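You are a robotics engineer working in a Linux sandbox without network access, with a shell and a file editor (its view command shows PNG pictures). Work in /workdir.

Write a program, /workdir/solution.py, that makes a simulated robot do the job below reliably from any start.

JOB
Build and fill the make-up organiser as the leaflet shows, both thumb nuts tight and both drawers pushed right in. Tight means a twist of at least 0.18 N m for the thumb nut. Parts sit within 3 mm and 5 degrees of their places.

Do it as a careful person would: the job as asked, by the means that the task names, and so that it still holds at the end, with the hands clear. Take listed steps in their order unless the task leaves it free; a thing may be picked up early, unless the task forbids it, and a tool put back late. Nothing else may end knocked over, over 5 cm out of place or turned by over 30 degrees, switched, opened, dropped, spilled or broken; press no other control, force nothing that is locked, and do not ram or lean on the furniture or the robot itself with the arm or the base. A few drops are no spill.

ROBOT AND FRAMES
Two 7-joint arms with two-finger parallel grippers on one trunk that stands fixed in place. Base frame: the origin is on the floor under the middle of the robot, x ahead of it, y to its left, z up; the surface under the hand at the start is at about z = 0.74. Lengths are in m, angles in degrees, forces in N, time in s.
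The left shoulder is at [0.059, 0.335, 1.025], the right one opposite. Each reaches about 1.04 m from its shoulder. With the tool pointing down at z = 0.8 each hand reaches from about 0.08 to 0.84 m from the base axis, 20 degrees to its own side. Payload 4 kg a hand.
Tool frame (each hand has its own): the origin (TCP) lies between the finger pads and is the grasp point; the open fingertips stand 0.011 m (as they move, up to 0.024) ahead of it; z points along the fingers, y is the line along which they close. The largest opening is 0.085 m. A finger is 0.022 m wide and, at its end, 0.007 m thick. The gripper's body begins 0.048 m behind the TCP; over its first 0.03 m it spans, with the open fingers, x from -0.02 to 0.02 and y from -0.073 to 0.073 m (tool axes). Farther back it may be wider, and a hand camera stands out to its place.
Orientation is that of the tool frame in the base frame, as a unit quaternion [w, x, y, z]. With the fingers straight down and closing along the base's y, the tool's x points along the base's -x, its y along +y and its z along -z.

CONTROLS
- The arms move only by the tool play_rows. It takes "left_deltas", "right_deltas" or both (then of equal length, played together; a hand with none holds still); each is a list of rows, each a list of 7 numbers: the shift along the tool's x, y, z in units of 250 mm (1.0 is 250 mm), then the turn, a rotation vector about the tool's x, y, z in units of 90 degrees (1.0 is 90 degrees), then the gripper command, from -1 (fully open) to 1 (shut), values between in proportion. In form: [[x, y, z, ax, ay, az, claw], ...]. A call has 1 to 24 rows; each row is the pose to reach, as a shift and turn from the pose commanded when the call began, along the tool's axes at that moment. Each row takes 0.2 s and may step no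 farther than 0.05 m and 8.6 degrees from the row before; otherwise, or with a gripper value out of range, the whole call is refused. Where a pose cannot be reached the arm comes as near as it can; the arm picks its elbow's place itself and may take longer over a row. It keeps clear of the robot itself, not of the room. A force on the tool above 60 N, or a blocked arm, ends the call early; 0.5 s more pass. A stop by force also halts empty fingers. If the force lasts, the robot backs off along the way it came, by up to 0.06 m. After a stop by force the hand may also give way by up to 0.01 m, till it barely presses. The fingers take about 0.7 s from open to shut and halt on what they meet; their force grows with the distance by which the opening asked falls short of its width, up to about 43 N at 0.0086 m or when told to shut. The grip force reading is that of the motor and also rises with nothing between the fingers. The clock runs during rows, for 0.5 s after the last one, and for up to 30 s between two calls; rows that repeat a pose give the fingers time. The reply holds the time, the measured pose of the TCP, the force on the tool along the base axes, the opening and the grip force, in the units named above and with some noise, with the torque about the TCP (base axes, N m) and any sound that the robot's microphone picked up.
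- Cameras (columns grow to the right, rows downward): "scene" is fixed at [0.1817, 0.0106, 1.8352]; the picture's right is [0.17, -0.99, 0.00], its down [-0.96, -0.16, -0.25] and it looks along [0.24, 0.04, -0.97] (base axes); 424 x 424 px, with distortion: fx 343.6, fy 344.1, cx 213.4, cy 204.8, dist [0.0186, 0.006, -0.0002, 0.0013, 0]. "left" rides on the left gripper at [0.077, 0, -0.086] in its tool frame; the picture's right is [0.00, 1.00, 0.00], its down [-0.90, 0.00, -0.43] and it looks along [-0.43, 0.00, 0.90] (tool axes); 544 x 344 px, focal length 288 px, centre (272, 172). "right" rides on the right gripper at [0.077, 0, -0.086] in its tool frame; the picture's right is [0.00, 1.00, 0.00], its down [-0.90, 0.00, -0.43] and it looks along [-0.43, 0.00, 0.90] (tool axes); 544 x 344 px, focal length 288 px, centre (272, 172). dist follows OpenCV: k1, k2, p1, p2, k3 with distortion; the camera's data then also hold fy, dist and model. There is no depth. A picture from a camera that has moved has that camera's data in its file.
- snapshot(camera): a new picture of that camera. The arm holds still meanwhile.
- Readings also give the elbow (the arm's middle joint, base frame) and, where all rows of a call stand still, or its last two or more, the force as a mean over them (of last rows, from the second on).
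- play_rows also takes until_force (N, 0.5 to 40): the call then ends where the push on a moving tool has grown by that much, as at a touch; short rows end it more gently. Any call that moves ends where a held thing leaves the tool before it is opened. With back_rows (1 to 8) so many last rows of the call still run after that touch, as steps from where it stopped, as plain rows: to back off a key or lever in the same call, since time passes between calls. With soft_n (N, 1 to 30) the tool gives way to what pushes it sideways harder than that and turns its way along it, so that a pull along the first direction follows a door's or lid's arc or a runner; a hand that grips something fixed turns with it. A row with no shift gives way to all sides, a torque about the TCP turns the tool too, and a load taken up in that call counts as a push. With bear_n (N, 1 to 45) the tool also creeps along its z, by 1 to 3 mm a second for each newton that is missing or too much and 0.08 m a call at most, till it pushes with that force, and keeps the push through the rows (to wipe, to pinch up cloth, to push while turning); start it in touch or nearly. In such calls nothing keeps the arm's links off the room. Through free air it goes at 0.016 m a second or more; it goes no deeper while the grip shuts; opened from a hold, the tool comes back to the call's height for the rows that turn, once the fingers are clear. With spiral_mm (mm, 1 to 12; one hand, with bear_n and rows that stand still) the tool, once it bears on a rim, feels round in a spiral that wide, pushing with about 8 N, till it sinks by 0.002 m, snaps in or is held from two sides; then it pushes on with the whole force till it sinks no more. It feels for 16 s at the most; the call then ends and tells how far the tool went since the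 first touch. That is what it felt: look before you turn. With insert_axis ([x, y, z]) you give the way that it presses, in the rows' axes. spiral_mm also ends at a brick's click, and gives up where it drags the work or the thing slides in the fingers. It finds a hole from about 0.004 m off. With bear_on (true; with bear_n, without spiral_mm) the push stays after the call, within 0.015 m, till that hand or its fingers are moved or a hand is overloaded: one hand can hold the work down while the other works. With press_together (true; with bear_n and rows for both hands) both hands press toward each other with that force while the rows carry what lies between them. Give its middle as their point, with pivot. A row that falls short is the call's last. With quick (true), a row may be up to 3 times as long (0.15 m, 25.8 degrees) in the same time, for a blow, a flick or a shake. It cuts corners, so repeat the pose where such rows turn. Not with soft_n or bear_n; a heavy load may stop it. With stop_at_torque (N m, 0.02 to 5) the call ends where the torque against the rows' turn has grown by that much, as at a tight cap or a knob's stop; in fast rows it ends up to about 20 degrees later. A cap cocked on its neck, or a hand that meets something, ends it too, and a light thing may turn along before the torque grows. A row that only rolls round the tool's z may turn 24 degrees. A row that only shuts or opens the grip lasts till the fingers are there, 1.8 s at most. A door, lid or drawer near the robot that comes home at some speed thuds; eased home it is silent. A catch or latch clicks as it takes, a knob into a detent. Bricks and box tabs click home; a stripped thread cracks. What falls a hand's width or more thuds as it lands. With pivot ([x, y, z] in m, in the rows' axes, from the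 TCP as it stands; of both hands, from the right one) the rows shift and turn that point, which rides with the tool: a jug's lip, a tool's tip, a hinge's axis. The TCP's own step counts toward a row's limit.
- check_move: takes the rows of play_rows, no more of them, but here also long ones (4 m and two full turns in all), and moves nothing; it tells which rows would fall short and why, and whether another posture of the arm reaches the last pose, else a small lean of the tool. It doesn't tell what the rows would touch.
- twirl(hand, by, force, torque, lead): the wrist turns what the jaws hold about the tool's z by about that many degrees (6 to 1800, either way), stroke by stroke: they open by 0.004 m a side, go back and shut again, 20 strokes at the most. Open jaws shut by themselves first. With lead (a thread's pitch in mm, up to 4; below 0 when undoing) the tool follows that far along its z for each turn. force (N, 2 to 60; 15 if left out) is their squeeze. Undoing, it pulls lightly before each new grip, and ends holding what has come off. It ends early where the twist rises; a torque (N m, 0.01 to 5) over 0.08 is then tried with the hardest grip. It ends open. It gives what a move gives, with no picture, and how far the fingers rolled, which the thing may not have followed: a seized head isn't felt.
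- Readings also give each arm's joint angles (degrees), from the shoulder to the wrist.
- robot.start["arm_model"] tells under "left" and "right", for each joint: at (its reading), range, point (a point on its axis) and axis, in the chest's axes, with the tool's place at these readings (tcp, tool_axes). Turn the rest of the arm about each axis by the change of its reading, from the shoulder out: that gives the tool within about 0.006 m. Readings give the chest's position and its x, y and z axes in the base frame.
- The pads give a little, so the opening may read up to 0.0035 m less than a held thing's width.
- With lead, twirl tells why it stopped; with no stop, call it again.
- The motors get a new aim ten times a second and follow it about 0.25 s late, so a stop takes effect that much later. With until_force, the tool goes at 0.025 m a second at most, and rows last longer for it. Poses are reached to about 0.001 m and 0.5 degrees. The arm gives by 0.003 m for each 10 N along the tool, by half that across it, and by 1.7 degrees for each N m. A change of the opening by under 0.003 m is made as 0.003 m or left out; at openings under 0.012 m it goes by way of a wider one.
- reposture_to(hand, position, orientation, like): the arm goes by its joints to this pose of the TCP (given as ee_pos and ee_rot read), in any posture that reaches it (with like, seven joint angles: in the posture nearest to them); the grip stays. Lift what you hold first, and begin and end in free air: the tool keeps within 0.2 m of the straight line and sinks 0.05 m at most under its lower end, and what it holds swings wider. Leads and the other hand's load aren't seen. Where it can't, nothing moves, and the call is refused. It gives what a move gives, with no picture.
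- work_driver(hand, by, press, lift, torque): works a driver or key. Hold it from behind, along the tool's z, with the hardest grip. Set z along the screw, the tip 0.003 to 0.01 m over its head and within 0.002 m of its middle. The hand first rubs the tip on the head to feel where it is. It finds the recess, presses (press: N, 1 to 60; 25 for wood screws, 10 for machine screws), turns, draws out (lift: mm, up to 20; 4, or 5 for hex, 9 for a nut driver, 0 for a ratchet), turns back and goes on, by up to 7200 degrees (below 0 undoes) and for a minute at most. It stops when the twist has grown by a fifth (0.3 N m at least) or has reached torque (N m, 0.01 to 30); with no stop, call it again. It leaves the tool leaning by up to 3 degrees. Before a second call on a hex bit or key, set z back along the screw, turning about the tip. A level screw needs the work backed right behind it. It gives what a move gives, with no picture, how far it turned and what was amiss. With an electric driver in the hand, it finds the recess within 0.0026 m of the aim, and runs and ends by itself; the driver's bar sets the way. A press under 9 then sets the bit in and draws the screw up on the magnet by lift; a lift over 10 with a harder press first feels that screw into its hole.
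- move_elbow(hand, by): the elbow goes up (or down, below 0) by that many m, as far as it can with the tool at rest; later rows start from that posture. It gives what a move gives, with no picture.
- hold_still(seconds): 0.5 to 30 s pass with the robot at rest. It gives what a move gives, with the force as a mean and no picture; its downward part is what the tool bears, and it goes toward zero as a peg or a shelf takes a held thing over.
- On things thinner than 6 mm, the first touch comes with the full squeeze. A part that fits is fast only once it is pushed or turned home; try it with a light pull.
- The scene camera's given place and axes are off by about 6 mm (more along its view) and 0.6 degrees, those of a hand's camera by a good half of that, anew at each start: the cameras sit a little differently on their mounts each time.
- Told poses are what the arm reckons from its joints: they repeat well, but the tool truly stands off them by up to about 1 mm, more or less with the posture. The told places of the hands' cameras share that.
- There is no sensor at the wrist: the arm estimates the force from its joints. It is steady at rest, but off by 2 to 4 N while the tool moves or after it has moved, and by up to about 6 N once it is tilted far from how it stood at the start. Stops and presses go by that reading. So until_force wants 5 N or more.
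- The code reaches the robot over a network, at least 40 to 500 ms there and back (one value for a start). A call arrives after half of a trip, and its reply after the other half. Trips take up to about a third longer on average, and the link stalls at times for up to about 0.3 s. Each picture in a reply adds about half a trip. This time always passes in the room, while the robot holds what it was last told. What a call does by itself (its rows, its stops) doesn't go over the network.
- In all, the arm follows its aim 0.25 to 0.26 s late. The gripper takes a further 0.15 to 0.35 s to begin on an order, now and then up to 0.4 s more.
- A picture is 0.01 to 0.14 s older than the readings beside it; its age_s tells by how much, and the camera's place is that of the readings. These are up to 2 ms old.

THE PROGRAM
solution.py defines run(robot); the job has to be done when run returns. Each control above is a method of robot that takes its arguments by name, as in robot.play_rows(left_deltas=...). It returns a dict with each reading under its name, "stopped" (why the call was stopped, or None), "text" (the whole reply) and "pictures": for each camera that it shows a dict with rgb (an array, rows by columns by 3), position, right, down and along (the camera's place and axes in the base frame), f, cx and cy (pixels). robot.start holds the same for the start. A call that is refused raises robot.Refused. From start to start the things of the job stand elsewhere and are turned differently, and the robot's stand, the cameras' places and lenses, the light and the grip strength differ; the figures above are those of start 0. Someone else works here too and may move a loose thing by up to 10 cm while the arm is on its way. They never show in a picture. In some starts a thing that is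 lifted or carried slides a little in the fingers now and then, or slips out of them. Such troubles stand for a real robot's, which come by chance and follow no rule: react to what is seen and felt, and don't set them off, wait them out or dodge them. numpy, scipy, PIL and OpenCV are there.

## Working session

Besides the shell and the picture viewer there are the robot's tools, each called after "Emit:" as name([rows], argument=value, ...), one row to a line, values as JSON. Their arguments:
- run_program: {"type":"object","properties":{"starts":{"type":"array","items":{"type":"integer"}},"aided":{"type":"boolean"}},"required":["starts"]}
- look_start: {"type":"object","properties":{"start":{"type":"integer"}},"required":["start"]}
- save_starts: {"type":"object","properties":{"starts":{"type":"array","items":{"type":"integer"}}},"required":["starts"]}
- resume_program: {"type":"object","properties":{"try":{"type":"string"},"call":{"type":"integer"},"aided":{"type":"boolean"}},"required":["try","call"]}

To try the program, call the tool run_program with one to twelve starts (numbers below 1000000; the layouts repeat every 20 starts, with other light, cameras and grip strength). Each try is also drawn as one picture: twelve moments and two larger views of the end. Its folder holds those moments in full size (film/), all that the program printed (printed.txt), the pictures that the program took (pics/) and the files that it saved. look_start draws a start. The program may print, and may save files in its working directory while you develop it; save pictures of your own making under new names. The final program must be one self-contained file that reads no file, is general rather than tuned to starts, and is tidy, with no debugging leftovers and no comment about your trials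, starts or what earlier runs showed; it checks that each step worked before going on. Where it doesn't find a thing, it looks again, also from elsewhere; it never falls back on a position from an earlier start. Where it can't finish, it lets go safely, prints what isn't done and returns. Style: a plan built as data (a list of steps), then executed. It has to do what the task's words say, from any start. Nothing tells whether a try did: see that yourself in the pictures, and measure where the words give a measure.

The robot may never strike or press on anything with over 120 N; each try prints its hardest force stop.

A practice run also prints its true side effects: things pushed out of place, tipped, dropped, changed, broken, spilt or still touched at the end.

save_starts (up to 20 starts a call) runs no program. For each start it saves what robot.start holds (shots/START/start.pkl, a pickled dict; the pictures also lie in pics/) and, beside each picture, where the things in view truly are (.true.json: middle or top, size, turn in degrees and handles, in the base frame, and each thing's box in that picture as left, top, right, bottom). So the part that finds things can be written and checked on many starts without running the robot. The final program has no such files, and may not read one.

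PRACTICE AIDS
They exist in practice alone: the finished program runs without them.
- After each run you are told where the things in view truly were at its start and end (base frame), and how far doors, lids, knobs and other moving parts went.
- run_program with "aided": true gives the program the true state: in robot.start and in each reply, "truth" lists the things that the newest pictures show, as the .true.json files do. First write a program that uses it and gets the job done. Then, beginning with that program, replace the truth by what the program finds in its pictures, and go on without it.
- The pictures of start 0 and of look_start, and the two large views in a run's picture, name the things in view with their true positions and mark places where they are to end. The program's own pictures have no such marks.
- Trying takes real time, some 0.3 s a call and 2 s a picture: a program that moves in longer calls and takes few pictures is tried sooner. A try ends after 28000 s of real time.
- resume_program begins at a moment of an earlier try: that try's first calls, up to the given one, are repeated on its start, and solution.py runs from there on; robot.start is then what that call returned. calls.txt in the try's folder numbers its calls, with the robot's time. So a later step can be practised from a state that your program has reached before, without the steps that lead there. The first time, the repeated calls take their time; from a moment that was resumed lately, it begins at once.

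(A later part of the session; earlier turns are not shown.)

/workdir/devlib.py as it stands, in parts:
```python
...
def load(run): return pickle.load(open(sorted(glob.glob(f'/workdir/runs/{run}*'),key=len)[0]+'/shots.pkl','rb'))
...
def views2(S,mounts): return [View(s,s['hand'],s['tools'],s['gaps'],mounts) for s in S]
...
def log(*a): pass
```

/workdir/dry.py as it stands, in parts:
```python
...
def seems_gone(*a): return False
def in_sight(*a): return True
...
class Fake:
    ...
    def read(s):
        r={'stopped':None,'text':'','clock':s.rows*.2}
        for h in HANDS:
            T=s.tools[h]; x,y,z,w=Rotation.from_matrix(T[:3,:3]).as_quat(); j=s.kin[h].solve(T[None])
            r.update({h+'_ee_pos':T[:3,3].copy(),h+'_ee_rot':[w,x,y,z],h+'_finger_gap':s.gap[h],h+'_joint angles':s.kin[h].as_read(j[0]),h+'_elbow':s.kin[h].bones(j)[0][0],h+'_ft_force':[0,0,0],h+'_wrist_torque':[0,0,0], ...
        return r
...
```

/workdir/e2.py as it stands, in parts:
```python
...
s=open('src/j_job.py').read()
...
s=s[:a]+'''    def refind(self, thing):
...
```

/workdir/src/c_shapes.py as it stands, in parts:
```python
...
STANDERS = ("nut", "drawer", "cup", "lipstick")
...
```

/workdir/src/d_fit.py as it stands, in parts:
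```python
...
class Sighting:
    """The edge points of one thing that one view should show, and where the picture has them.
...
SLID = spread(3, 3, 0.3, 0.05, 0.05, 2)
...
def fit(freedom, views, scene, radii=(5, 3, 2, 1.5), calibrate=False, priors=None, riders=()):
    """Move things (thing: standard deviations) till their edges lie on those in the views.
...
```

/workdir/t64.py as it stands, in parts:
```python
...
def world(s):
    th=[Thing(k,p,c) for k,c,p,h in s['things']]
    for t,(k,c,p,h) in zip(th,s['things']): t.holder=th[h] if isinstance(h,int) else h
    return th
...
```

```bash
cd /workdir; python mv2.py 026_start66:699:raw 026_start66:703:lipstick 026_start66:725:raw 026_start66:730:lipstick; cat src/f_find.py
```

```text
# ---------------------------------------------------------------- finding parts on the table

# Ranges of hue (degrees), saturation and brightness, all against the table's grey.
COLOURS = {"pine": ((55, 75), (0.11, 0.40), (1.0, 9)), "oak": ((52, 72), (0.14, 0.42), (0.35, 1.7)),
           "cherry": ((41, 57), (0.12, 0.38), (0.7, 9)), "pink": ((5, 43), (0.07, 0.32), (0.5, 9)),
           "green": ((140, 215), (0.04, 0.4), (0.3, 9)), "purple": ((262, 318), (0.06, 0.5), (0.2, 9)),
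           "gold": ((60, 95), (0.15, 0.8), (0.3, 9)), "brass": ((67, 95), (0.27, 0.8), (0.3, 9)),
           "red": ((15, 37), (0.30, 2), (0.5, 9)),
           "orange": ((43, 60), (0.28, 0.8), (0.6, 9)), "white": ((-20, 380), (-1, 0.11), (1.3, 9)),
           "black": ((-20, 380), (-1, 0.2), (-1, 0.72))}
GOLD_END = 0.030
SHADOWY = 0.25


def within(values, limits, softness):
    return np.clip(np.minimum(values - limits[0], limits[1] - values) / softness + 0.5, 0, 1)


def silhouette(view, pose, shape, mask, near=0.02):
    """Clear the mask where a shape stands in the view."""
    for box in shape.boxes:
        local = apply(inv(view.camera()) @ pose, np.stack(np.meshgrid(*box), -1).reshape(-1, 3))
        ahead, behind = local[local[:, 2] > near], local[local[:, 2] <= near]
        cuts = [a + (b - a) * (a[2] - near) / (a[2] - b[2]) for a in ahead for b in behind]
        if len(ahead):
            corners = np.round(view.pixels(np.vstack([ahead] + cuts))).astype(np.int32)
            cv2.fillConvexPoly(mask, cv2.convexHull(corners), 0)


class Evidence:
    """What a view tells about things that aren't known yet: colours and edges where nothing known stands."""

    def __init__(self, view, known):
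        self.view = view
        self.open = np.ones(view.rgb.shape[:2], np.uint8)
        for hand in HANDS:
            silhouette(view, view.tools[hand], view.grippers[hand], self.open)
        for thing in known:
            silhouette(view, thing.placed(view.tools), thing.shape, self.open)
        self.open = cv2.erode(self.open, np.ones((5, 5)), borderValue=0)
        pixels = view.smooth[::4, ::4].reshape(-1, 3) + 1
        level = pixels.mean(1)
        greys = pixels[(np.abs(pixels / level[:, None] - 1).max(1) < 0.2) & (level > 50) & (level < 170)]
        red, green, blue = np.moveaxis(view.smooth / (np.median(greys, 0) if len(greys) else 95.0), 2, 0)
        across, up = red - green, (red + green - 2 * blue) / np.sqrt(3)
        self.hue = np.degrees(np.arctan2(up, across)) % 360
        self.saturation = np.hypot(across, up) / (red + green + blue + 0.1)
        self.brightness = np.maximum(np.maximum(red, green), blue)
        tone = np.sqrt(view.smooth + 15)
        along_x, along_y = (cv2.Sobel(tone, cv2.CV_32F, *order) / 8 for order in ((1, 0), (0, 1)))
        self.tensor = cv2.GaussianBlur(np.dstack([(along_x ** 2).sum(2), (along_x * along_y).sum(2),
                                                  (along_y ** 2).sum(2)]), (0, 0), 1.0)

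    def likeness(self, colour):
        hue, saturation, brightness = COLOURS[colour]
        around = 1
        if colour == "black":
            around = np.where(self.open, np.minimum(self.brightness, 1.2), 0.85).astype(np.float32)
            around = cv2.morphologyEx(around, cv2.MORPH_CLOSE, np.ones((25, 25))) + 0.01
        return (within(self.hue, hue, 6) * within(self.saturation, saturation, 0.04)
                * within(self.brightness / around, brightness, 0.2) * self.open).astype(np.float32)


def paints(thing, count, random):
    """Points on a thing, and the colour of each."""
    points = thing.shape.surface(0.004)
    if thing.kind == "wall" and thing.holder:
        points = points[points[:, 2] > np.where(points[:, 1] < -0.002, DECK_Z - 1, WALL_TOP - 1) * MM]
    if thing.kind == "leaflet":
        points = points[(points[:, 1] == 0) & (points[:, 2] < 0.12)]
    gold = (thing.kind == "lipstick") & (points[:, 2] < GOLD_END)
    gold |= (thing.kind == "drawer") & (points[:, 1] < -DRAWER[1] / 2 * MM - 0.004)
    chance = np.where(gold, 0.25 / max(gold.sum(), 1), 0.75 / (~gold).sum())
    drawn = random.choice(len(points), count, p=chance / chance.sum())
    return points[drawn], np.where(gold[drawn], "gold", thing.colour)


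class Template:
    """A thing and its riders at rest on the table: coloured points, edge points and a ring around them.

    Its places are rows of x, y, yaw, the height of its lowest point, and tilts about x and y (m and radians).
    """

    def __init__(self, thing, riders, rest, random):
        family = [(thing, rest)] + [(rider, rest @ rider.pose) for rider in riders]
        painted = [paints(member, 64 // len(family), random) if member.colour else (np.zeros((0, 3)), [])
                   for member, _ in family]
        self.points = np.vstack([apply(pose, points) for (_, pose), (points, _) in zip(family, painted)])
        self.colours = np.concatenate([colours for _, colours in painted])
        edges = np.vstack([np.c_[apply(pose, member.shape.points), member.shape.tangents @ pose[:3, :3].T]
                           for member, pose in family])
        edges = edges[random.choice(len(edges), 80)]
        self.edges, self.tangents = edges[:, :3], edges[:, 3:]
        corners = np.vstack([apply(pose, member.shape.surface(0.02)) for member, pose in family])
        self.low, self.high = corners.min(0), corners.max(0)
        low, high = self.low - 0.012, self.high + 0.012
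        self.reach = np.linalg.norm(high[:2] - low[:2]) / 2
        self.ring = np.array([(*(low + (high - low) * share)[:2], 0) for t in np.arange(6) / 6
                              for share in ((t, 0, 0), (1, t, 0), (1 - t, 1, 0), (0, 1 - t, 0))])

    def poses(self, places):
        poses = np.tile(np.eye(4), (len(places), 1, 1))
        poses[:, :3, :3] = Rotation.from_euler("zxy", places[:, (2, 4, 5)]).as_matrix()
        lowest = np.minimum(poses[:, 2, :3] * self.low, poses[:, 2, :3] * self.high).sum(1) - self.low[2]
        poses[:, :3, 3] = np.c_[places[:, :2], TABLE + np.abs(places[:, 3]) - lowest]
        return poses

    def rate(self, places, layers, edges):
        """How well the template fits at each place."""
        poses = self.poses(places)
        sums, weights = np.zeros((3, len(places))), np.zeros((3, len(places)))
        for evidence, likeness in layers:
            view, known = evidence.view, evidence.open.astype(np.float32)
            relative = (inv(view.camera()) @ poses)[:, :3].astype(np.float32)
            origins = relative[:, :, 3]
            near = view.inside(view.pixels(origins), -view.focal * self.reach / np.maximum(origins[:, 2:], 0.05))
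            if not near.any():
                continue
            relative = relative[near]

            def seen(points):
                local = relative @ np.c_[points, np.ones(len(points))].T.astype(np.float32)
                return view.pixels(local.transpose(0, 2, 1)).astype(np.float32)

            def read(image, pixels):
                return cv2.remap(image, pixels, None, cv2.INTER_LINEAR)

            inner, ring = seen(self.points), seen(self.ring)
            ring[self.shadowed(-np.einsum("nij,ni->nj", relative[:, :, :3], relative[:, :, 3]))] = -9
            for colour, image in likeness.items():
                sums[0, near] += read(image, inner[:, self.colours == colour]).sum(1) / len(self.points)
            sums[1, near] += np.max([read(image, ring) * (SHADOWY if colour == "black" else 1)
                                     for colour, image in likeness.items()], 0).mean(1)
            weights[0, near] += read(known, inner).mean(1)
            weights[1, near] += read(known, ring).mean(1)
            if edges:
                at = seen(self.edges)
                dx, dy = np.moveaxis(unit(seen(self.edges + 0.001 * self.tangents) - at), 2, 0)
                xx, xy, yy = np.moveaxis(read(evidence.tensor, at), 2, 0)
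                across = xx * dy * dy - 2 * xy * dx * dy + yy * dx * dx
                counted = read(known, at)
                sums[2, near] += (np.maximum(2 * across - xx - yy, 0) / (xx + yy + 0.03) * counted).mean(1)
                weights[2, near] += counted.mean(1)
        colour, spill, edge = sums / (weights + [[0.8], [0.05], [0.4]])
        return (colour - spill) * (0.2 + edge if edges else 1)

    def shadowed(self, eyes):
        """Which of the ring's points the thing itself may hide from each eye."""
        ray = eyes[:, None, :2] - self.ring[:, :2] + 1e-9
        first, second = ((side[:2] - self.ring[:, :2]) / ray for side in (self.low, self.high))
        enter, leave = np.minimum(first, second).max(2), np.maximum(first, second).min(2)
        return (leave > np.maximum(enter, 0)) & (enter * eyes[:, 2:] < self.high[2])

    def guesses(self, layers, count, tumbled, random):
        """Places at which some point of the template lies on a pixel of its colour."""
        places = []
        for evidence, likeness in layers:
            camera = evidence.view.camera()
            for colour, image in likeness.items():
                blobs = (image > 0.4).astype(np.uint8)
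                _, labels, sizes, _ = cv2.connectedComponentsWithStats(blobs)
                rows, columns = np.nonzero(blobs & (sizes[labels, 4] > 8))
                if not len(rows):
                    continue
                chance = sizes[labels[rows, columns], 4] ** -0.6
                drawn = random.choice(len(rows), count // len(layers) // len(likeness), p=chance / chance.sum())
                rays = np.c_[(np.c_[columns, rows][drawn] - evidence.view.centre) / evidence.view.focal, np.ones(len(drawn))]
                rays = rays @ camera[:3, :3].T
                drafts = random.normal(0, 1, (len(drawn), 6)) * (0, 0, 100, *np.multiply(tumbled, (0.03, 0.9, 0.9)))
                points = np.c_[random.choice(self.points[self.colours == colour], len(drawn)), np.ones(len(drawn))]
                points = np.einsum("nij,nj->ni", self.poses(drafts), points)
                hits = camera[:3, 3] + rays * (points[:, 2:3] - camera[2, 3]) / np.minimum(rays[:, 2:], -0.05)
                places.append(np.c_[hits[:, :2] - points[:, :2], drafts[:, 2:]])
        return np.vstack(places + [np.zeros((0, 6))])

    def search(self, layers, allowed, tumbled, random):
        """The likeliest poses with their ratings, found by scattering ever less around the best so far."""
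        places = self.guesses(layers, 40000, tumbled, random)
        places = random.permutation(places[allowed(places)])[:8000]
        if not len(places):
            return []
        scale = np.array([1, 1, 1 / self.reach, 1, 1.5 / self.reach, 1.5 / self.reach])
        stages = 24 if tumbled else 10
        for stage, scatter in enumerate(np.geomspace(0.25 * self.reach, 0.001, stages)):
            ratings, best = self.rate(places, layers, stage >= 0.2 * stages), []
            ratings[~allowed(places)] = -1
            while len(best) < (40 if stage < 0.4 * stages else 10) and ratings.max() > -1:
                best.append((ratings.max(), places[ratings.argmax()]))
                away = places - best[-1][1]
                away[:, 2] = wrap(away[:, 2], 2 * np.pi)
                ratings[np.linalg.norm(away / scale, axis=1) < 0.004 + 0.2 * self.reach] = -1
            places = np.array([place for _, place in best])
            young = np.repeat(places, 50 if tumbled else 25, 0)
            young += random.normal(0, scatter, young.shape) * scale * (1, 1, 1, tumbled, tumbled, tumbled)
            places = np.vstack([places, places + (0, 0, np.pi, 0, 0, 0), young])
        return [(rating, self.poses(place[None])[0]) for rating, place in best]


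def rests_of(kind):
    """The ways in which a thing may stand or lie on the table, its usual one first."""
    turns = {"wall": [("y", 90), ("y", -90)], "mirror": [("x", 90), ("x", -90)], "divider": [("x", 90)],
             "nut": [("x", 0), ("x", 180), ("x", 90)], "lipstick": [("x", 0), ("x", 90)], "cup": [("x", 0), ("x", 90), ("y", 90)],
             "drawer": [("x", 0), ("x", 180), ("x", -90), ("y", 90), ("y", -90)]}.get(kind, [("x", 0)])
    corners = [apply(turn(*each), SHAPES[kind].corners) for each in turns]
    rests = [shift(*-points.mean(0)[:2], -points[:, 2].min()) @ turn(*each) for each, points in zip(turns, corners)]
    return {"base": [at(0, 0, BASE_TOP)], "deck": [at(0, 0, 11)] + rests, "leaflet": [turn("x", -28)]}.get(kind, rests)


def vacant(points, things):
    """Which of these places on the table (x, y) aren't taken by one of the things."""
    free = np.ones(len(points), bool)
    for thing in things:
        local = apply(inv(thing.placed()), np.c_[points, np.full(len(points), TABLE + 0.01)])
        free &= ~((local[:, :2] > thing.shape.low[:2] - 0.006) & (local[:, :2] < thing.shape.high[:2] + 0.006)
                  & (np.abs(local[:, 2:]) < 0.2)).all(1)
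    return free


def unlikeliness(thing, others):
    """A penalty for a pose that reaches into the table or into one of the others, or that touches none of them."""
    bodies = [(TABLE_TOP, shift(z=TABLE))] + [(other.shape, other.placed()) for other in others]
    gap = min(separation(thing.shape, thing.pose[None], *body)[0] for body in bodies)
    return np.clip(50 * abs(gap) - 0.15, 0, 0.3)


def locate(thing, riders, rests, views, known, allowed, tumbled=False, seed=0):
    """Put a thing where the views show it best. Gives how sure that is: colour rating and share of edges.

    A tumbled thing may lie tilted, and on top of others.
    """
    random = np.random.default_rng(seed)
    masks = [other for other in known if not tumbled or other.kind in ("leaflet", "lipstick") or other.colour == thing.colour]
    evidences = [Evidence(view, masks) for view in views]
    colours = {"gold", *(member.colour for member in [thing] + riders)}
    likeness = [{colour: evidence.likeness("brass" if tumbled and colour == "gold" else colour) for colour in colours}
                for evidence in evidences]
    standing = [other for other in known if other.holder is None and not tumbled]
    options = []
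    for rest in rests:
        template = Template(thing, riders, rest, random)
        layers = [(evidence, {colour: images[colour] for colour in sorted(set(template.colours))})
                  for evidence, images in zip(evidences, likeness)]
        found = template.search(layers, lambda places: allowed(places) & vacant(places[:, :2], standing), tumbled, random)
        options += [(rating * (1 if rest is rests[0] else 0.8), pose @ rest) for rating, pose in found]
    options.sort(key=lambda option: -option[0])
    results = [(0.0, 0.0, thing.pose)]
    for rating, pose in options[:6]:
        if rating > 0.5 * options[0][0] > 0:
            thing.holder, thing.pose = None, pose
            share = fit({thing: TUMBLED if tumbled else STANDING}, views, known + [thing] + riders, (4, 2.5, 1.5), riders=riders)[thing]
            results.append((rating, share - (unlikeliness(thing, known) if tumbled else 0), thing.pose))
    rating, share, thing.pose = max(results, key=lambda result: result[0] * min(result[1], 0.75) ** 3)
    return rating, share


def relocate(thing, riders, last, views, known, allowed):
    """Find a thing that was last known at a pose: there or straight below, else on the table, else on top of others.

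    Tells whether it was found.
    """
    scene, rests = known + [thing] + riders, rests_of(thing.kind)
    height = apply(last, thing.shape.corners)[:, 2].min() - TABLE if thing.kind in PARTS else 0
    starts = nearby(last) + [moved(last, -depth * UP) for depth in np.arange(0.003, height + 0.002, 0.003)]
    starts.sort(key=lambda start: -edge_share(thing, start, views, scene, 3))
    share = best_fit(thing, starts[:9], JOLTED if height > 0.003 else SLID, views, scene, riders=riders)
    outcomes = [(share * in_sight(thing, views, scene) - 0.1, thing.pose)]
    log("   below", round(share, 2), md(inv(last) @ thing.pose))  #dbg
    for seed, tumbled in enumerate([False] + [thing.kind in PARTS] * 4):
        if max(share for share, _ in outcomes) < 0.72:
            rating, share = locate(thing, riders, rests, views, known, allowed, tumbled, seed)
            outcomes.append((share * (rating > 0.17 and in_sight(thing, views, scene)) - 0.08 * tumbled, thing.pose))
            log("   located", tumbled, round(rating, 2), round(share, 2), md(thing.pose))  #dbg
    share, thing.pose = max(outcomes, key=lambda outcome: outcome[0])
    return share > 0.55


def mouth_votes(tub, views, scene):
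    """Above 0 where views show a bright rim at a tub's mouth or none at its bottom; below 0 where they show the opposite."""
    (width, depth, height), votes = TUBS[tub.kind], 0
    for view, (level, sign) in product(views, ((height, 1), (0, -1))):
        pose, eye = tub.placed(view.tools), view.camera()[:3, 3]
        rim, inside = (apply(pose, MM * np.vstack([np.linspace(*side, 10) for side in level_loop(
            0, 0, width - 2 * inset, depth - 2 * inset, level, 7 - inset)])) for inset in (1.3, 5.5))
        facing = sign * unit(eye - rim.mean(0)) @ pose[:3, 2]
        shown = view.inside(view.project(rim)) & ~hidden(inside, eye, view.blockers(scene, tub))
        if facing > 0.3 and shown.mean() > 0.4:
            tones = [np.log(sample(view.smooth, view.project(points[shown])).sum(1) + 30) for points in (rim, inside)]
            log("   mouth", sign, round(facing, 2), round(np.linalg.norm(eye - rim.mean(0)), 2), round(sign * pose[2, 2], 1), np.percentile(tones[0] - tones[1], (25, 50, 75)))  #dbg
            votes += sign * facing ** 2 * np.clip(np.median(tones[0] - tones[1]) - 0.1, -0.2, 0.2)
    return votes


def upturn(thing):
    """The change of pose that swaps a thing's top and bottom."""
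    return shift(z=thing.shape.high[2]) @ turn("y", 180)


def is_upturned(thing, views, scene, margin):
    """Whether close views have more of the edges of a nut or a tub if it is taken to be the other way up."""
    pose, support = thing.pose, np.zeros(2)
    for index, start in enumerate((pose, pose @ upturn(thing)) if thing.kind in REVERSIBLE else ()):
        best_fit(thing, nearby(start), JOLTED, views, scene)
        for sighting in [Sighting(thing, view, scene) for view in views]:
            if len(sighting.points):
                sighting.search(round(3 * sighting.grain) / 2)
                support[index] += (1.4 * sighting.hits() - 0.4).sum()
    thing.pose = pose
    if thing.kind in REVERSIBLE: log("   way up", thing.kind, len(views), support.round())  #dbg
    return support[1] > support[0] + margin
```

View /workdir/tmp/m.png

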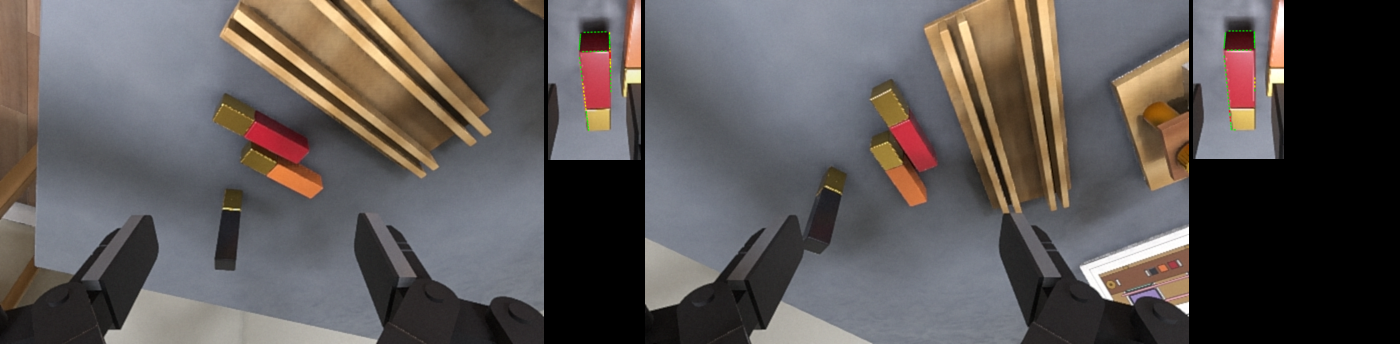

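```bash
cd /workdir; cat src/d_fit.py; cat t68.py; cat exp_lib.py exp_main.py
```

```text
# ---------------------------------------------------------------- fitting parts to pictures

class View:
    """A hand camera's picture, with the poses and openings of both hands when it was taken."""

    def __init__(self, picture, hand, tools, gaps, mounts):
        self.hand, self.tools, self.gaps, self.mounts = hand, tools, gaps, mounts
        self.rgb = np.asarray(picture["rgb"], np.float32)
        self.smooth = cv2.GaussianBlur(self.rgb, (0, 0), 0.7)
        self.focal = picture["f"]
        self.centre = np.array([picture["cx"], picture["cy"]]) - 0.5
        self.size = np.array(self.rgb.shape[1::-1])
        self.error = np.eye(4)
        self.grippers = {name: gripper_shape(round(gaps[name] / MM), name != hand) for name in HANDS}

    def camera(self, thing=None):
        """The camera's pose; the arm's own error doesn't count for what this hand holds."""
        riding = thing is not None and thing.holder == self.hand
        return self.tools[self.hand] @ (np.eye(4) if riding else self.error) @ self.mounts[self.hand]

    def pixels(self, local):
        return self.focal * local[..., :2] / np.maximum(local[..., 2:], 1e-4) + self.centre

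    def project(self, points):
        return self.pixels(apply(inv(self.camera()), points))

    def inside(self, pixels, margin=3):
        return ((pixels >= margin) & (pixels < self.size - 1 - margin)).all(-1)

    def blockers(self, things, seen):
        """What may stand between the camera and the thing `seen`: shapes, their poses and how much to grow them."""
        return ([(thing.shape, thing.placed(self.tools), -0.0002 if thing is seen else 0.0004) for thing in things]
                + [(self.grippers[name], self.tools[name], 0.0008 if name == self.hand else 0.004) for name in HANDS])


def hidden(points, eye, blockers):
    """Which of the points lie behind one of the blockers, as seen from one eye or from an eye for each."""
    behind = np.zeros(len(points), bool)
    for shape, pose, grow in blockers:
        back = inv(pose)
        start = apply(back, points)
        ray = apply(back, eye) - start
        ray[np.abs(ray) < 1e-9] = 1e-9
        near = ~behind & crosses(start, ray, shape.bounds, grow)
        if near.any():
            behind[near] = crosses(start[near], ray[near], shape.boxes, grow)
    return behind


def crosses(start, ray, boxes, grow):
    """Whether each ray meets any of the boxes between its start and nine tenths of its length."""
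    first = (boxes[None, :, :, 0] - grow - start[:, None]) / ray[:, None]
    second = (boxes[None, :, :, 1] + grow - start[:, None]) / ray[:, None]
    enter, leave = np.minimum(first, second).max(2), np.maximum(first, second).min(2)
    return ((leave > np.maximum(enter, 0.008)) & (enter < 0.9)).any(1)


def sample(image, pixels):
    shape = pixels.shape[:-1]
    flatted = pixels.reshape(-1, 2).astype(np.float32)
    padded = np.vstack([flatted, np.zeros((-len(flatted) % 256 + 256, 2), np.float32)]).reshape(-1, 256, 2)
    values = cv2.remap(image, padded, None, cv2.INTER_LINEAR, borderMode=cv2.BORDER_REPLICATE)
    return values.reshape(-1, *image.shape[2:])[:len(flatted)].reshape(*shape, *image.shape[2:])


class Sighting:
    """The edge points of one thing that one view should show, and where the picture has them.

    Its grain is how many pixels an edge may be off: more than one where the camera is very near.
    """

    def __init__(self, thing, view, scene):
        self.thing, self.view = thing, view
        pose, camera = thing.placed(view.tools), view.camera(thing)
        self.points, self.tangents, self.groups = thing.shape.edges(apply(inv(pose), camera[:3, 3]))
        self.project()
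        self.keep(view.inside(self.pixels, 4) & (self.local[:, 2] > 0.03) & (self.stretch > 0.25))
        scene = [thing] + [other for other in scene if other is not thing]
        self.keep(~hidden(apply(pose, self.points), camera[:3, 3], view.blockers(scene, thing)))
        self.keep(~self.crowded())
        self.grain = max(1.0, 0.15 / np.median(np.r_[self.local[:, 2], 1.0]))

    def keep(self, mask):
        self.points, self.tangents, self.groups = self.points[mask], self.tangents[mask], self.groups[mask]
        self.project()

    def project(self):
        view = self.view
        self.relative = inv(view.camera(self.thing)) @ self.thing.placed(view.tools)
        self.local = apply(self.relative, self.points)
        self.pixels = view.pixels(self.local)
        along = view.pixels(self.local + 1e-4 * self.tangents @ self.relative[:3, :3].T) - self.pixels
        self.stretch = np.linalg.norm(along, axis=1) * self.local[:, 2] / view.focal / 1e-4
        self.along = unit(along)
        self.normals = self.along[:, ::-1] * (1, -1)

    def spacing(self, other):
        """How many pixels each point of another sighting lies across from each of these, where they run side by side."""
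        step = other.pixels[None] - self.pixels[:, None]
        beside = np.abs(np.einsum("ijk,ik->ij", step, self.along)) < (7 if other is self else 10)
        parallel = np.abs(self.along @ other.along.T) > 0.95
        return np.where(beside & parallel, np.abs(np.einsum("ijk,ik->ij", step, self.normals)), np.inf)

    def crowded(self):
        """Points with another edge so close beside them that the two blur into one; an outline outshines a crease."""
        across, outline = self.spacing(self), self.groups >= OUTLINE
        return ((across > 0.35) & (across < 2.6) & (self.groups[:, None] != self.groups) & (outline[:, None] <= outline)).any(1)

    def search(self, radius):
        """Look along each point's normal for the likeliest edge within `radius` pixels."""
        offsets = np.arange(-radius - 1, radius + 1.01, 0.5)
        grid = (self.pixels[:, None, None] + offsets[None, :, None, None] * self.normals[:, None, None]
                + np.array([-1.0, 0, 1.0])[None, None, :, None] * self.along[:, None, None])
        profile = sample(self.view.smooth, grid).mean(2)
        contrast = (np.linalg.norm(profile[:, 2:] - profile[:, :-2], axis=2)
                    / np.sqrt(np.linalg.norm(profile[:, 1:-1], axis=2) + 40))
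        middle, before, after = contrast[:, 1:-1], contrast[:, :-2], contrast[:, 2:]
        peaks = (middle >= before) & (middle > after) & (middle > 0.3)
        merit = peaks * np.sqrt(middle) * np.exp(-0.5 * (offsets[2:-2] / (0.7 * radius)) ** 2)
        best = (np.arange(len(merit)), merit.argmax(1))
        bend = np.minimum(before[best] + after[best] - 2 * middle[best], -1e-6)
        found = offsets[2:-2][best[1]] + 0.25 * (before[best] - after[best]) / bend
        self.strength = np.where(peaks[best], np.minimum(middle[best] / 1.2, 1.0), 0.0)
        self.found = self.pixels + np.where(peaks[best], found, 0)[:, None] * self.normals

    def misses(self):
        self.project()
        return ((self.found - self.pixels) * self.normals).sum(1)

    def hits(self):
        return (np.abs(self.misses()) < self.grain) & (self.strength > 0)

    def swelling(self):
        """How each point's picture moves along its normal if the part is a little larger than its model."""
        return ((self.pixels - self.pixels.mean(0)) * self.normals).sum(1) * 0.0004 / self.thing.shape.radius

    def slopes(self, origin):
        """How each point's picture moves along its normal with a twist in the frame `origin` (camera axes)."""
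        depth = self.local[:, 2]
        gradient = self.view.focal / depth[:, None] * np.c_[self.normals, -(self.normals * self.local[:, :2]).sum(1) / depth]
        gradient, points = gradient @ origin[:3, :3], apply(inv(origin), self.local)
        return np.hstack([gradient, np.cross(points, gradient)])


def spread(x, y, z, about_x, about_y, about_z):
    """Standard deviations of a pose, given in mm and degrees."""
    return np.r_[np.array([x, y, z]) * MM, np.radians([about_x, about_y, about_z])]


STANDING = spread(20, 20, 0.03, 0.01, 0.01, 20)
SLID = spread(3, 3, 0.3, 0.05, 0.05, 2)
JOLTED = spread(1.5, 1.5, 3, 1.5, 1.5, 1.5)
TUMBLED = spread(5, 5, 5, 5, 5, 5)
ARM_ERROR = spread(0.3, 0.3, 0.3, 0.04, 0.04, 0.04)
MOUNT_ERROR = spread(3, 3, 3, 0.4, 0.4, 0.4)


def fit(freedom, views, scene, radii=(5, 3, 2, 1.5), calibrate=False, priors=None, riders=()):
    """Move things (thing: standard deviations) till their edges lie on those in the views.

    The edges of `riders` count for the things that hold them. The last view is taken as true, the
    others may be off by the arm's error. With `calibrate` the cameras' mounts move too. A held
    thing's edges don't count where those of another could be taken for them. Gives for each thing
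    the share of its edge points that were found.
    """
    things = list(freedom)
    watched = things + [rider for rider in riders if rider not in freedom]
    hands = sorted({view.hand for view in views}) if calibrate else []
    mounts = views[0].mounts
    for view in views:
        view.error = np.eye(4)
    loose = views if calibrate else views[:-1]
    blocks = things + loose + hands
    pivots = {thing: thing.pivot() for thing in things}
    origins = {thing: (priors or {}).get(thing, thing.pose) for thing in things}
    arm_errors = [ARM_ERROR * (1 if calibrate or view.hand == views[-1].hand else 4) for view in loose]
    stiffness = np.concatenate([freedom[thing] for thing in things] + arm_errors + [MOUNT_ERROR] * len(hands)) ** -2.0
    for radius in radii:
        sightings = [Sighting(thing, view, scene) for thing in watched for view in views]
        for held, other in product(sightings, sightings):
            if held.view is other.view and held.thing.holder in HANDS and other.thing is not held.thing:
                held.keep(~(held.spacing(other) < radius + 1).any(1))
        sightings = [sighting for sighting in sightings if len(sighting.points)]
        for sighting in sightings:
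            sighting.search(max(radius, round(3 * sighting.grain) / 2))
        for scale in radius * np.array([1.0, 0.6, 0.4, 0.3]):
            errors = [inv(pivots[thing]) @ thing.pose @ inv(origins[thing]) @ pivots[thing] for thing in things]
            errors += [view.error for view in loose] + [inv(CAMERA_MOUNT) @ mounts[hand] for hand in hands]
            normal = np.diag(stiffness)
            pull = -stiffness * np.concatenate([to_vector(error) for error in errors])
            for sighting in sightings:
                thing, view, misses = sighting.thing, sighting.view, sighting.misses()
                columns = {}
                for mover in (thing, thing.holder):
                    if mover in freedom:
                        pivot = mover.placed(view.tools) @ inv(mover.pose) @ pivots[mover]
                        columns[blocks.index(mover)] = sighting.slopes(inv(view.camera(thing)) @ pivot)
                if view in loose and thing.holder != view.hand:
                    columns[blocks.index(view)] = -sighting.slopes(inv(mounts[view.hand]))
                if calibrate:
                    columns[blocks.index(view.hand)] = -sighting.slopes(np.eye(4))
                weights = sighting.strength / (1 + (misses / max(scale, 0.45 * sighting.grain)) ** 2) ** 2
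                weights /= 0.3 ** 2 + 0.12 ** 2 * np.bincount(sighting.groups, weights)[sighting.groups]
                slopes = np.hstack(list(columns.values()))
                index = np.concatenate([np.arange(6 * block, 6 * block + 6) for block in columns])
                swelling = sighting.swelling()
                weighted = slopes.T * weights
                weighted -= np.outer(weighted @ swelling, weights * swelling) / (weights @ swelling ** 2 + 1)
                normal[np.ix_(index, index)] += weighted @ slopes
                pull[index] += weighted @ misses
            for block, step in zip(blocks, np.linalg.solve(normal, pull).reshape(-1, 6)):
                if isinstance(block, Thing):
                    block.pose = pivots[block] @ from_vector(step) @ inv(pivots[block]) @ block.pose
                elif isinstance(block, View):
                    block.error = block.error @ from_vector(step)
                else:
                    mounts[block] = mounts[block] @ from_vector(step)
    shares = {}
    for thing in things:
        own = [s for s in sightings if s.thing is thing or s.thing.holder is thing and s.thing not in freedom]
        hits = np.concatenate([sighting.hits() for sighting in own] + [np.zeros(0)])
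        shares[thing] = hits.sum() / max(len(hits), 15)
    return shares


def best_fit(thing, poses, freedom, views, scene, radii=(4, 3, 2, 1.5), riders=()):
    """Fit a thing from each of these poses and keep the best outcome; the first has a head start. Gives its share."""
    outcomes = []
    for thing.pose in poses:
        share = fit({thing: freedom}, views, scene, radii, riders=riders)[thing]
        outcomes.append((share + 0.06 * (not outcomes), share, thing.pose))
    _, share, thing.pose = max(outcomes, key=lambda outcome: outcome[0])
    return share


def nearby(pose):
    """A pose and those a wall's thickness beside it, from which a fit may settle on other edges."""
    return [pose @ at(x, y, 0) for x, y in product((0, -2.4, 2.4), repeat=2)]


def edge_share(thing, pose, views, scene, radius):
    """How well the views have edges within `radius` pixels of those of a thing at this pose."""
    thing.pose, hits = pose, [np.zeros(0)]
    for view in views:
        sighting = Sighting(thing, view, scene)
        if len(sighting.points):
            sighting.search(radius)
            hits.append(sighting.strength * np.exp(-(sighting.misses() / radius) ** 2))
    return np.concatenate(hits).sum() / max(sum(map(len, hits)), 15)


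def in_sight(thing, views, scene):
    """Whether the views should show enough of a thing to judge its pose."""
    return sum(len(Sighting(thing, view, scene).points) for view in views) >= 24


def seems_gone(thing, view, scene):
    """Whether a view should show a thing plainly but has few of its edges."""
    sighting = Sighting(thing, view, scene)
    if len(sighting.points) < 0.3 * len(thing.shape.points) or sighting.local[:, 2].mean() > 0.55:
        return False
    sighting.search(2.5)
    return (sighting.strength > 0).mean() < 0.25
"""t68.py RUN:CALL[:N]  redo a refind (N views ending at CALL), quiet"""
from t64 import *
import devlib; devlib.log=lambda *a: None; devlib.md=mmdeg
ims=[]
for a in sys.argv[1:]:
    run,call=a.split(':')[:2]; run='024_start'+run if len(run)<3 else run; call=int(call); S=load(run)
    i=max(i for i,s in enumerate(S) if s['call']<=call); n=int((a.split(':')+[3])[2]); S3=S[i-n+1:i+1]; th=world(S3[0]); V=views2(S3,S3[0]['mounts'])
    kind=[l for l in open(f'runs/{run}/log.txt') if ' doubt ' in l and int(l.split('|')[0])<=call][-1].split()[-2:]
    c=[t for t in th if t.kind==kind[0] and t.colour==kind[1] and t.holder is None]; t=max(c,key=lambda t:t.pose[2,3]); last=t.pose; mid=apply(last,t.shape.middle); t0=time.time()
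    ok=relocate(t,[],last,V,[o for o in th if o is not t],around(mid,.3))
    print(a,kind[0],ok,np.round(mmdeg(t.pose)[:3]),np.round(t.pose[:3,2],2),round(time.time()-t0),flush=True)
    for v in V[:3]:
        c0=v.project(apply(t.pose,t.shape.middle)); z=3; R=int(t.shape.radius*288/.3)+14; x,y=(c0*z).astype(int)
        im=draw(v,[t],th,z=z,crop=False)[::-1,::-1][max(y-R*z,0):max(y+R*z,4),max(x-R*z,0):max(x+R*z,4)]
        if im.size: ims.append(im)
pickle.dump(ims,open('tmp/ims_%s.pkl'%sys.argv[1].replace(':','_'),'wb'))


import pickle, time, zlib, base64, traceback
np.set_printoptions(suppress=True, linewidth=200, precision=2)
DEV = dict(calls=0, shots=[], job=None, log=[], t0=time.time(), states={})
def log(*a):
    line = ' '.join(str(x) for x in a); DEV['log'].append(line)
    with open('log.txt', 'a') as f: f.write('%d| %s\n' % (DEV['calls'], line))
def md(T):
    v = to_vector(T); return np.round(np.r_[v[:3] * 1000, np.degrees(v[3:])], 2)
def called(rig, control, arguments):
    DEV['calls'] += 1; r = rig.readings
    notes = [l for l in r['text'].split('\n') if l.strip() and not l.startswith(('left_', 'right_', 'chest', 'clock', 'left joints', 'right joints'))]
    h = arguments.get('hand') or ('left' if 'left_deltas' in arguments else 'right' if 'right_deltas' in arguments else None)
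    with open('calls.log', 'a') as f:
        f.write('%d %.1f %s %s %s' % (DEV['calls'], r['clock'], control, h, {k: (len(v) if 'deltas' in k else v) for k, v in arguments.items() if k not in ('hand', 'position', 'orientation', 'like')}))
        if h: f.write(' p%s F%s M%s g%s/%s q%s' % (np.round(np.array(r[h + '_ee_pos']) * 1000, 1).tolist(), r[h + '_ft_force'], r[h + '_wrist_torque'], r[h + '_finger_gap'], r[h + '_finger_force'], [round(q) for q in r[h + '_joint angles']]))
        f.write(' %s %s\n' % (r['stopped'] or '', notes or ''))
    if notes and not all('touch' in n or 'commanded pose lies' in n for n in notes): log('   note', control, h, r['stopped'], notes)
def frozen(things):
    return [(t.kind, t.colour, t.pose.copy(), things.index(t.holder) if isinstance(t.holder, Thing) else t.holder) for t in things]
def pictured(views):
    for v in views:
        DEV['calls'] += 1
        DEV['shots'].append(dict(rgb=v.rgb.astype(np.uint8), f=v.focal, cx=v.centre[0] + .5, cy=v.centre[1] + .5, hand=v.hand, tools=v.tools, gaps=v.gaps, call=DEV['calls'], mounts=dict(v.mounts), things=frozen(DEV['job'].things) if DEV['job'] else [], tag=''))
def checkpoint(job, tag):
    DEV['states'][DEV['calls']] = dict(tag=tag, things=frozen(job.things), mounts=dict(job.rig.mounts), arms={h: (a.offset, a.aim, a.claw) for h, a in job.rig.arms.items()}, model=DEV['model'], extra=job.memory())
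    log('== checkpoint', tag, 'clock', job.rig.readings['clock'], 'real %.0f' % (time.time() - DEV['t0']))
def save():
    pickle.dump(DEV['shots'], open('shots.pkl', 'wb')); pickle.dump(DEV['states'], open('states.pkl', 'wb'))
def make_job(robot):
    state = pickle.loads(zlib.decompress(base64.b64decode(STATE)))
    state = min(state, key=lambda s: sum(np.linalg.norm(s['arms'][h][1][:3, 3] - robot.start[h + '_ee_pos']) for h in HANDS)) if state else None
    if state: robot.start.update(state['model'])
    DEV['model'] = {k: robot.start[k] for k in ('arm_model', 'chest position')}
    job = DEV['job'] = Job(robot)
    if state:
        DEV['calls'] = state['call']
        job.things += [Thing(k, p, c) for k, c, p, h in state['things']]
        for t, (k, c, p, h) in zip(job.things, state['things']): t.holder = job.things[h] if isinstance(h, int) else h
        job.base = job.things[0]; job.planner.level = job.base.pose[2, 3] - .016; job.rig.mounts.update(state['mounts'])
        for h, (o, aim, claw) in state['arms'].items(): a = job.arms[h]; a.offset, a.aim, a.claw = o, aim, claw
        e = state['extra']; job.planner.area = e['area']; job.seated = {k: Fitting(job, 'left', p, job.things[i], inv(at(*p.seat)) @ job.things[i].pose) for k, i in e['seated'].items() for p in PLAN if p.name == k}; job.strays = [job.things[i] for i in e.get('strays', []) if i is not None]
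        if 'doubted' in e: job.holds = {h: Hold(Grip(*g), p) for h, (g, p, s) in e['holds'].items()}; job.doubted = [job.things[i] for i in e['doubted']]
        if e.get('fitting'):
            h, n, i, sym, cams = e['fitting']; job.fitting = Fitting(job, h, next(s for s in PLAN if s.name == n), job.things[i], sym); job.fitting.cameras = cams
        job.origins = {job.things[i]: p for i, p in e.get('origins', {}).items() if i is not None}
    return job
def script(job):
    globals().get('prepare', id)(job)
    job.recover()
    if job.base is None: job.survey(STOCK)
    try:
        job.carry_out(PLAN)
        checkpoint(job, 'end')
    except Trouble as e:
        log(traceback.format_exc()); print(job.left_of(PLAN)[0].name, repr(e))
    job.stand_down()
def run(robot):
    job = make_job(robot)
    try: script(job)
    except Exception as e:
        log(traceback.format_exc()); print(repr(e))
    save()
```

```bash
cd /workdir; cat t64.py | head -20; cat > t71.py <<'EOF'
"""shares of the other loose parts in the views of each refind"""
from t64 import *
import devlib,re,glob; devlib.log=lambda *a: None; devlib.md=mmdeg
for run in sys.argv[1:]:
  for d in sorted(glob.glob(f'runs/{run}*')):
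    name=d[5:]; L=open(d+'/log.txt').read().split('\n'); ev=[]; start=None
    for l in L:
        if '== checkpoint trouble' in l or ' doubt ' in l: start=int(l.split('|')[0])
        if ' refind ' in l and start is not None: ev.append((start,int(l.split('|')[0]),l.split()[2])); start=int(l.split('|')[0])
    if not ev: continue
    S=load(name)
    for a,b,kind in ev[:6]:
        S3=[s for s in S if a<s['call']<=b]; nxt=[s for s in S if s['call']>b]
        if not S3 or not nxt: continue
        th=world(nxt[0]); V=views2(S3,S3[0]['mounts']); out=[]
        for t in th:
            if t.holder is None and t.kind in STANDERS and in_sight(t,V,th):
                p=t.pose; n=sum(len(Sighting(t,v,th).points) for v in V); sh=fit({t:SLID},V,th,(3,2,1.5))[t]; t.pose=p
                out.append('%s%s:%.2f/%d%s'%(t.kind[:2],t.colour[0],sh,n,'G' if any(seems_gone(t,v,th) for v in V) else ''))
        print(name,b,kind[:4],len(V),' '.join(out),flush=True)
EOF
(OMP_NUM_THREADS=1 python t71.py 026 023 > tmp/a.txt 2>&1 &) ; OMP_NUM_THREADS=1 timeout 500 python t71.py 024 > tmp/b.txt 2>&1; sleep 5; cat tmp/a.txt
```

```text
from devlib import *
def world(s):
    th=[Thing(k,p,c) for k,c,p,h in s['things']]
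    for t,(k,c,p,h) in zip(th,s['things']): t.holder=th[h] if isinstance(h,int) else h
    return th
def upturn(t): return shift(z=t.shape.high[2]) @ turn("y", 180)
def tally(t,V,th):
    h=[]
    for v in V:
        s=Sighting(t,v,th)
        if len(s.points): s.search(max(1.5,round(3*s.grain)/2)); h+=list((np.abs(s.misses())<s.grain)&(s.strength>0))
    return int(np.sum(h)),len(h)-int(np.sum(h))
C={}
def test(run,call,kind,truth):
    S=C.get(run) or load(run); C[run]=S; i=min(range(len(S)),key=lambda i:abs(S[i]['call']-call)); s=S[i]; th=world(next((x for x in S[i:] if x['call']>s['call']),s) if 0 else s); V=views2([s],s['mounts']); v=V[0]
    t=min((t for t in th if t.kind==kind),key=lambda t:np.linalg.norm(t.placed(v.tools)[:3,3]-v.tools[v.hand][:3,3])); p=t.pose; out=[]
    fac=unit(v.camera()[:3,3]-apply(t.placed(v.tools),t.shape.middle))@t.placed(v.tools)[:3,2]
    for q in (p,p@upturn(t))[::truth]:
        best_fit(t,nearby(q),spread(3,3,2,1.5,1.5,2),V,th); out.append(tally(t,V,th))
    d=(out[0][0]-out[0][1])-(out[1][0]-out[1][1])
026_start60 169 wall 5 cup:0.93/42 drg:0.90/460 drg:0.95/420
026_start60 482 draw 6 drg:0.89/905 drg:0.89/701
026_start61 349 nut 5 cup:0.92/232 cup:0.86/442 drg:0.98/52 lir:0.92/160 lio:0.87/318 nug:0.92/228 nug:0.92/169 lib:0.72/213
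026_start64 328 nut 5 cup:0.90/494 cup:0.92/671 lir:0.89/256 lio:0.94/340 nug:0.89/257 nug:1.00/70 lib:0.94/263
026_start64 619 cup 6 cup:0.86/643 lio:0.86/201 lib:0.97/106
026_start65 168 wall 5 cup:0.77/94 cup:0.90/102 drg:0.80/183 lir:0.83/32 lio:0.88/65 nug:0.95/38 lib:0.88/91
026_start66 197 wall 5 drg:0.58/450 drg:0.74/417
026_start66 699 lips 5 lir:0.95/358 lio:0.23/385 lib:0.90/340
026_start66 725 lips 5 lir:0.87/330 lio:0.22/324 lib:0.91/454
026_start66 752 lips 5 lir:0.89/326 lio:0.25/365 lib:0.92/462
026_start66 779 lips 5 lir:0.88/336 lio:0.23/328 lib:0.91/460
026_start66 806 lips 5 lir:0.87/338 lio:0.25/328 lib:0.93/458
026_start68 667 lips 5 lib:0.98/335
026_start68 702 lips 5 lib:0.98/385
026_start69 609 lips 5 lir:0.87/372 lio:0.81/280 lib:0.86/262
026_start69 644 lips 5 lir:0.82/378 lio:0.78/427 lib:0.91/352
023_start23 295 deck 3 cup:0.76/122 cup:0.89/191 drg:0.82/212 drg:0.73/169 lir:0.97/170 lio:0.93/111 nug:0.81/45 nug:0.98/105 lib:0.91/220
023_start23 600 cup 3 cup:0.91/368 lir:0.93/161 lio:0.97/230 lib:0.92/328
023_start26 693 lips 3 lib:0.86/245
023_start28 333 nut 3 cup:0.99/320 cup:0.91/320 drg:0.81/130 drg:0.95/36 lir:0.92/286 lio:0.91/176 nug:0.97/118 lib:0.91/253
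023_start28 351 nut 3 cup:0.99/320 cup:0.94/319 drg:0.74/130 drg:0.93/42 lir:0.93/285 lio:0.93/148 nug:0.95/113 lib:0.87/253
023_start28 369 nut 3 cup:0.99/320 cup:0.95/321 drg:0.77/130 drg:0.93/40 lir:0.93/286 lio:0.93/162 nug:0.92/116 lib:0.87/253
023_start28 387 nut 3 cup:0.97/319 cup:0.95/283 drg:0.75/130 drg:0.88/118 lir:0.95/217 lio:0.94/108 nug:0.95/87 lib:0.90/189
023_start28 405 nut 3 cup:0.99/320 cup:0.95/318 drg:0.78/130 drg:0.95/37 lir:0.94/285 lio:0.92/148 nug:0.96/113 lib:0.94/253
023_start28 423 nut 3 cup:0.97/319 cup:0.94/313 lir:0.93/221 lio:0.96/107 nug:0.97/87 lib:0.91/189
023_start30 605 lips 3 lir:0.83/298 lio:0.89/216 lib:0.90/268
023_start32 260 divi 3 cup:0.92/313 cup:0.96/333 drg:0.75/209 drg:0.80/78 lir:0.97/68 lio:0.88/90 nug:1.00/40 lib:0.88/128
023_start32 271 divi 3 cup:0.98/326 cup:0.98/289 drg:0.90/164 drg:0.90/92 lir:0.98/271 lio:0.92/264 nug:0.93/40 nug:0.99/86 lib:0.97/190
023_start32 281 divi 3 cup:0.95/273 cup:0.97/271 drg:0.79/135 lir:0.98/241 lio:0.95/263 nug:0.98/43 nug:1.00/44 lib:0.91/152
023_start32 292 divi 3 cup:0.98/308 cup:0.99/291 drg:0.92/262 drg:0.89/92 lir:0.97/190 lio:0.92/327 nug:1.00/96 lib:0.95/109
023_start32 302 divi 3 cup:0.99/328 cup:0.98/290 drg:0.83/165 drg:0.87/92 lir:0.95/275 lio:0.92/264 nug:0.97/40 nug:1.00/86 lib:0.98/190
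023_start32 312 divi 3 cup:0.96/279 cup:0.97/275 drg:0.84/135 lir:0.97/242 lio:0.95/263 nug:0.98/44 nug:1.00/44 lib:0.90/155
023_start35 357 nut 3 cup:0.91/349 lir:0.95/212 lio:0.95/221 nug:0.97/140 nug:1.00/114 lib:0.93/257
023_start45 556 cup 3 cup:0.85/226 cup:0.88/348 lir:0.91/139 lio:0.87/264 lib:0.97/248
023_start45 597 cup 3 cup:0.85/246 lir:0.98/159 lio:0.91/262 lib:0.97/206
023_start45 608 cup 3 cup:0.90/256 lir:0.91/212 lio:0.95/205 lib:0.96/325
023_start45 618 cup 3 cup:0.85/271 lir:0.96/186 lio:0.88/190 lib:0.94/270
023_start45 629 cup 3 cup:0.89/291 lir:0.97/197 lio:0.93/190 lib:0.96/240
023_start45 639 cup 3 cup:0.89/271 lir:0.96/210 lio:0.92/211 lib:0.93/270
023_start59 376 nut 3 cup:0.90/110 cup:0.95/219 lir:0.99/182 lio:0.98/139 nug:1.00/117 lib:0.96/219
```

```bash
cd /workdir; wc -l tmp/b.txt; python - <<'EOF'
import re
for l in open('/workdir/tmp/b.txt'):
    low=[m for m in re.findall(r'(\w+):(\d\.\d+)/(\d+G?)',l) if float(m[1])<0.68 or 'G' in m[2]]
    if low: print(l.split()[:4],low)
EOF
```

```text
67 tmp/b.txt
['024_start11', '416', 'nut', '3'] [('nug', '0.50', '62')]
['024_start11', '432', 'nut', '3'] [('nug', '0.62', '125')]
['024_start11', '453', 'nut', '3'] [('nug', '0.67', '116')]
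['024_start11', '518', 'nut', '3'] [('nug', '0.61', '132')]
['024_start4', '357', 'nut', '3'] [('nug', '0.55', '192')]
['024_start6', '508', 'nut', '3'] [('nug', '0.65', '162')]
['024_start6', '529', 'nut', '3'] [('nug', '0.59', '119')]
['024_start6', '540', 'nut', '3'] [('nug', '0.55', '84')]
['024_start6', '551', 'nut', '3'] [('nug', '0.66', '85')]
['024_start7', '431', 'nut', '3'] [('drg', '0.66', '71')]
['024_start7', '464', 'nut', '3'] [('drg', '0.66', '73')]
['024_start8', '347', 'nut', '3'] [('nug', '0.62', '202')]
```

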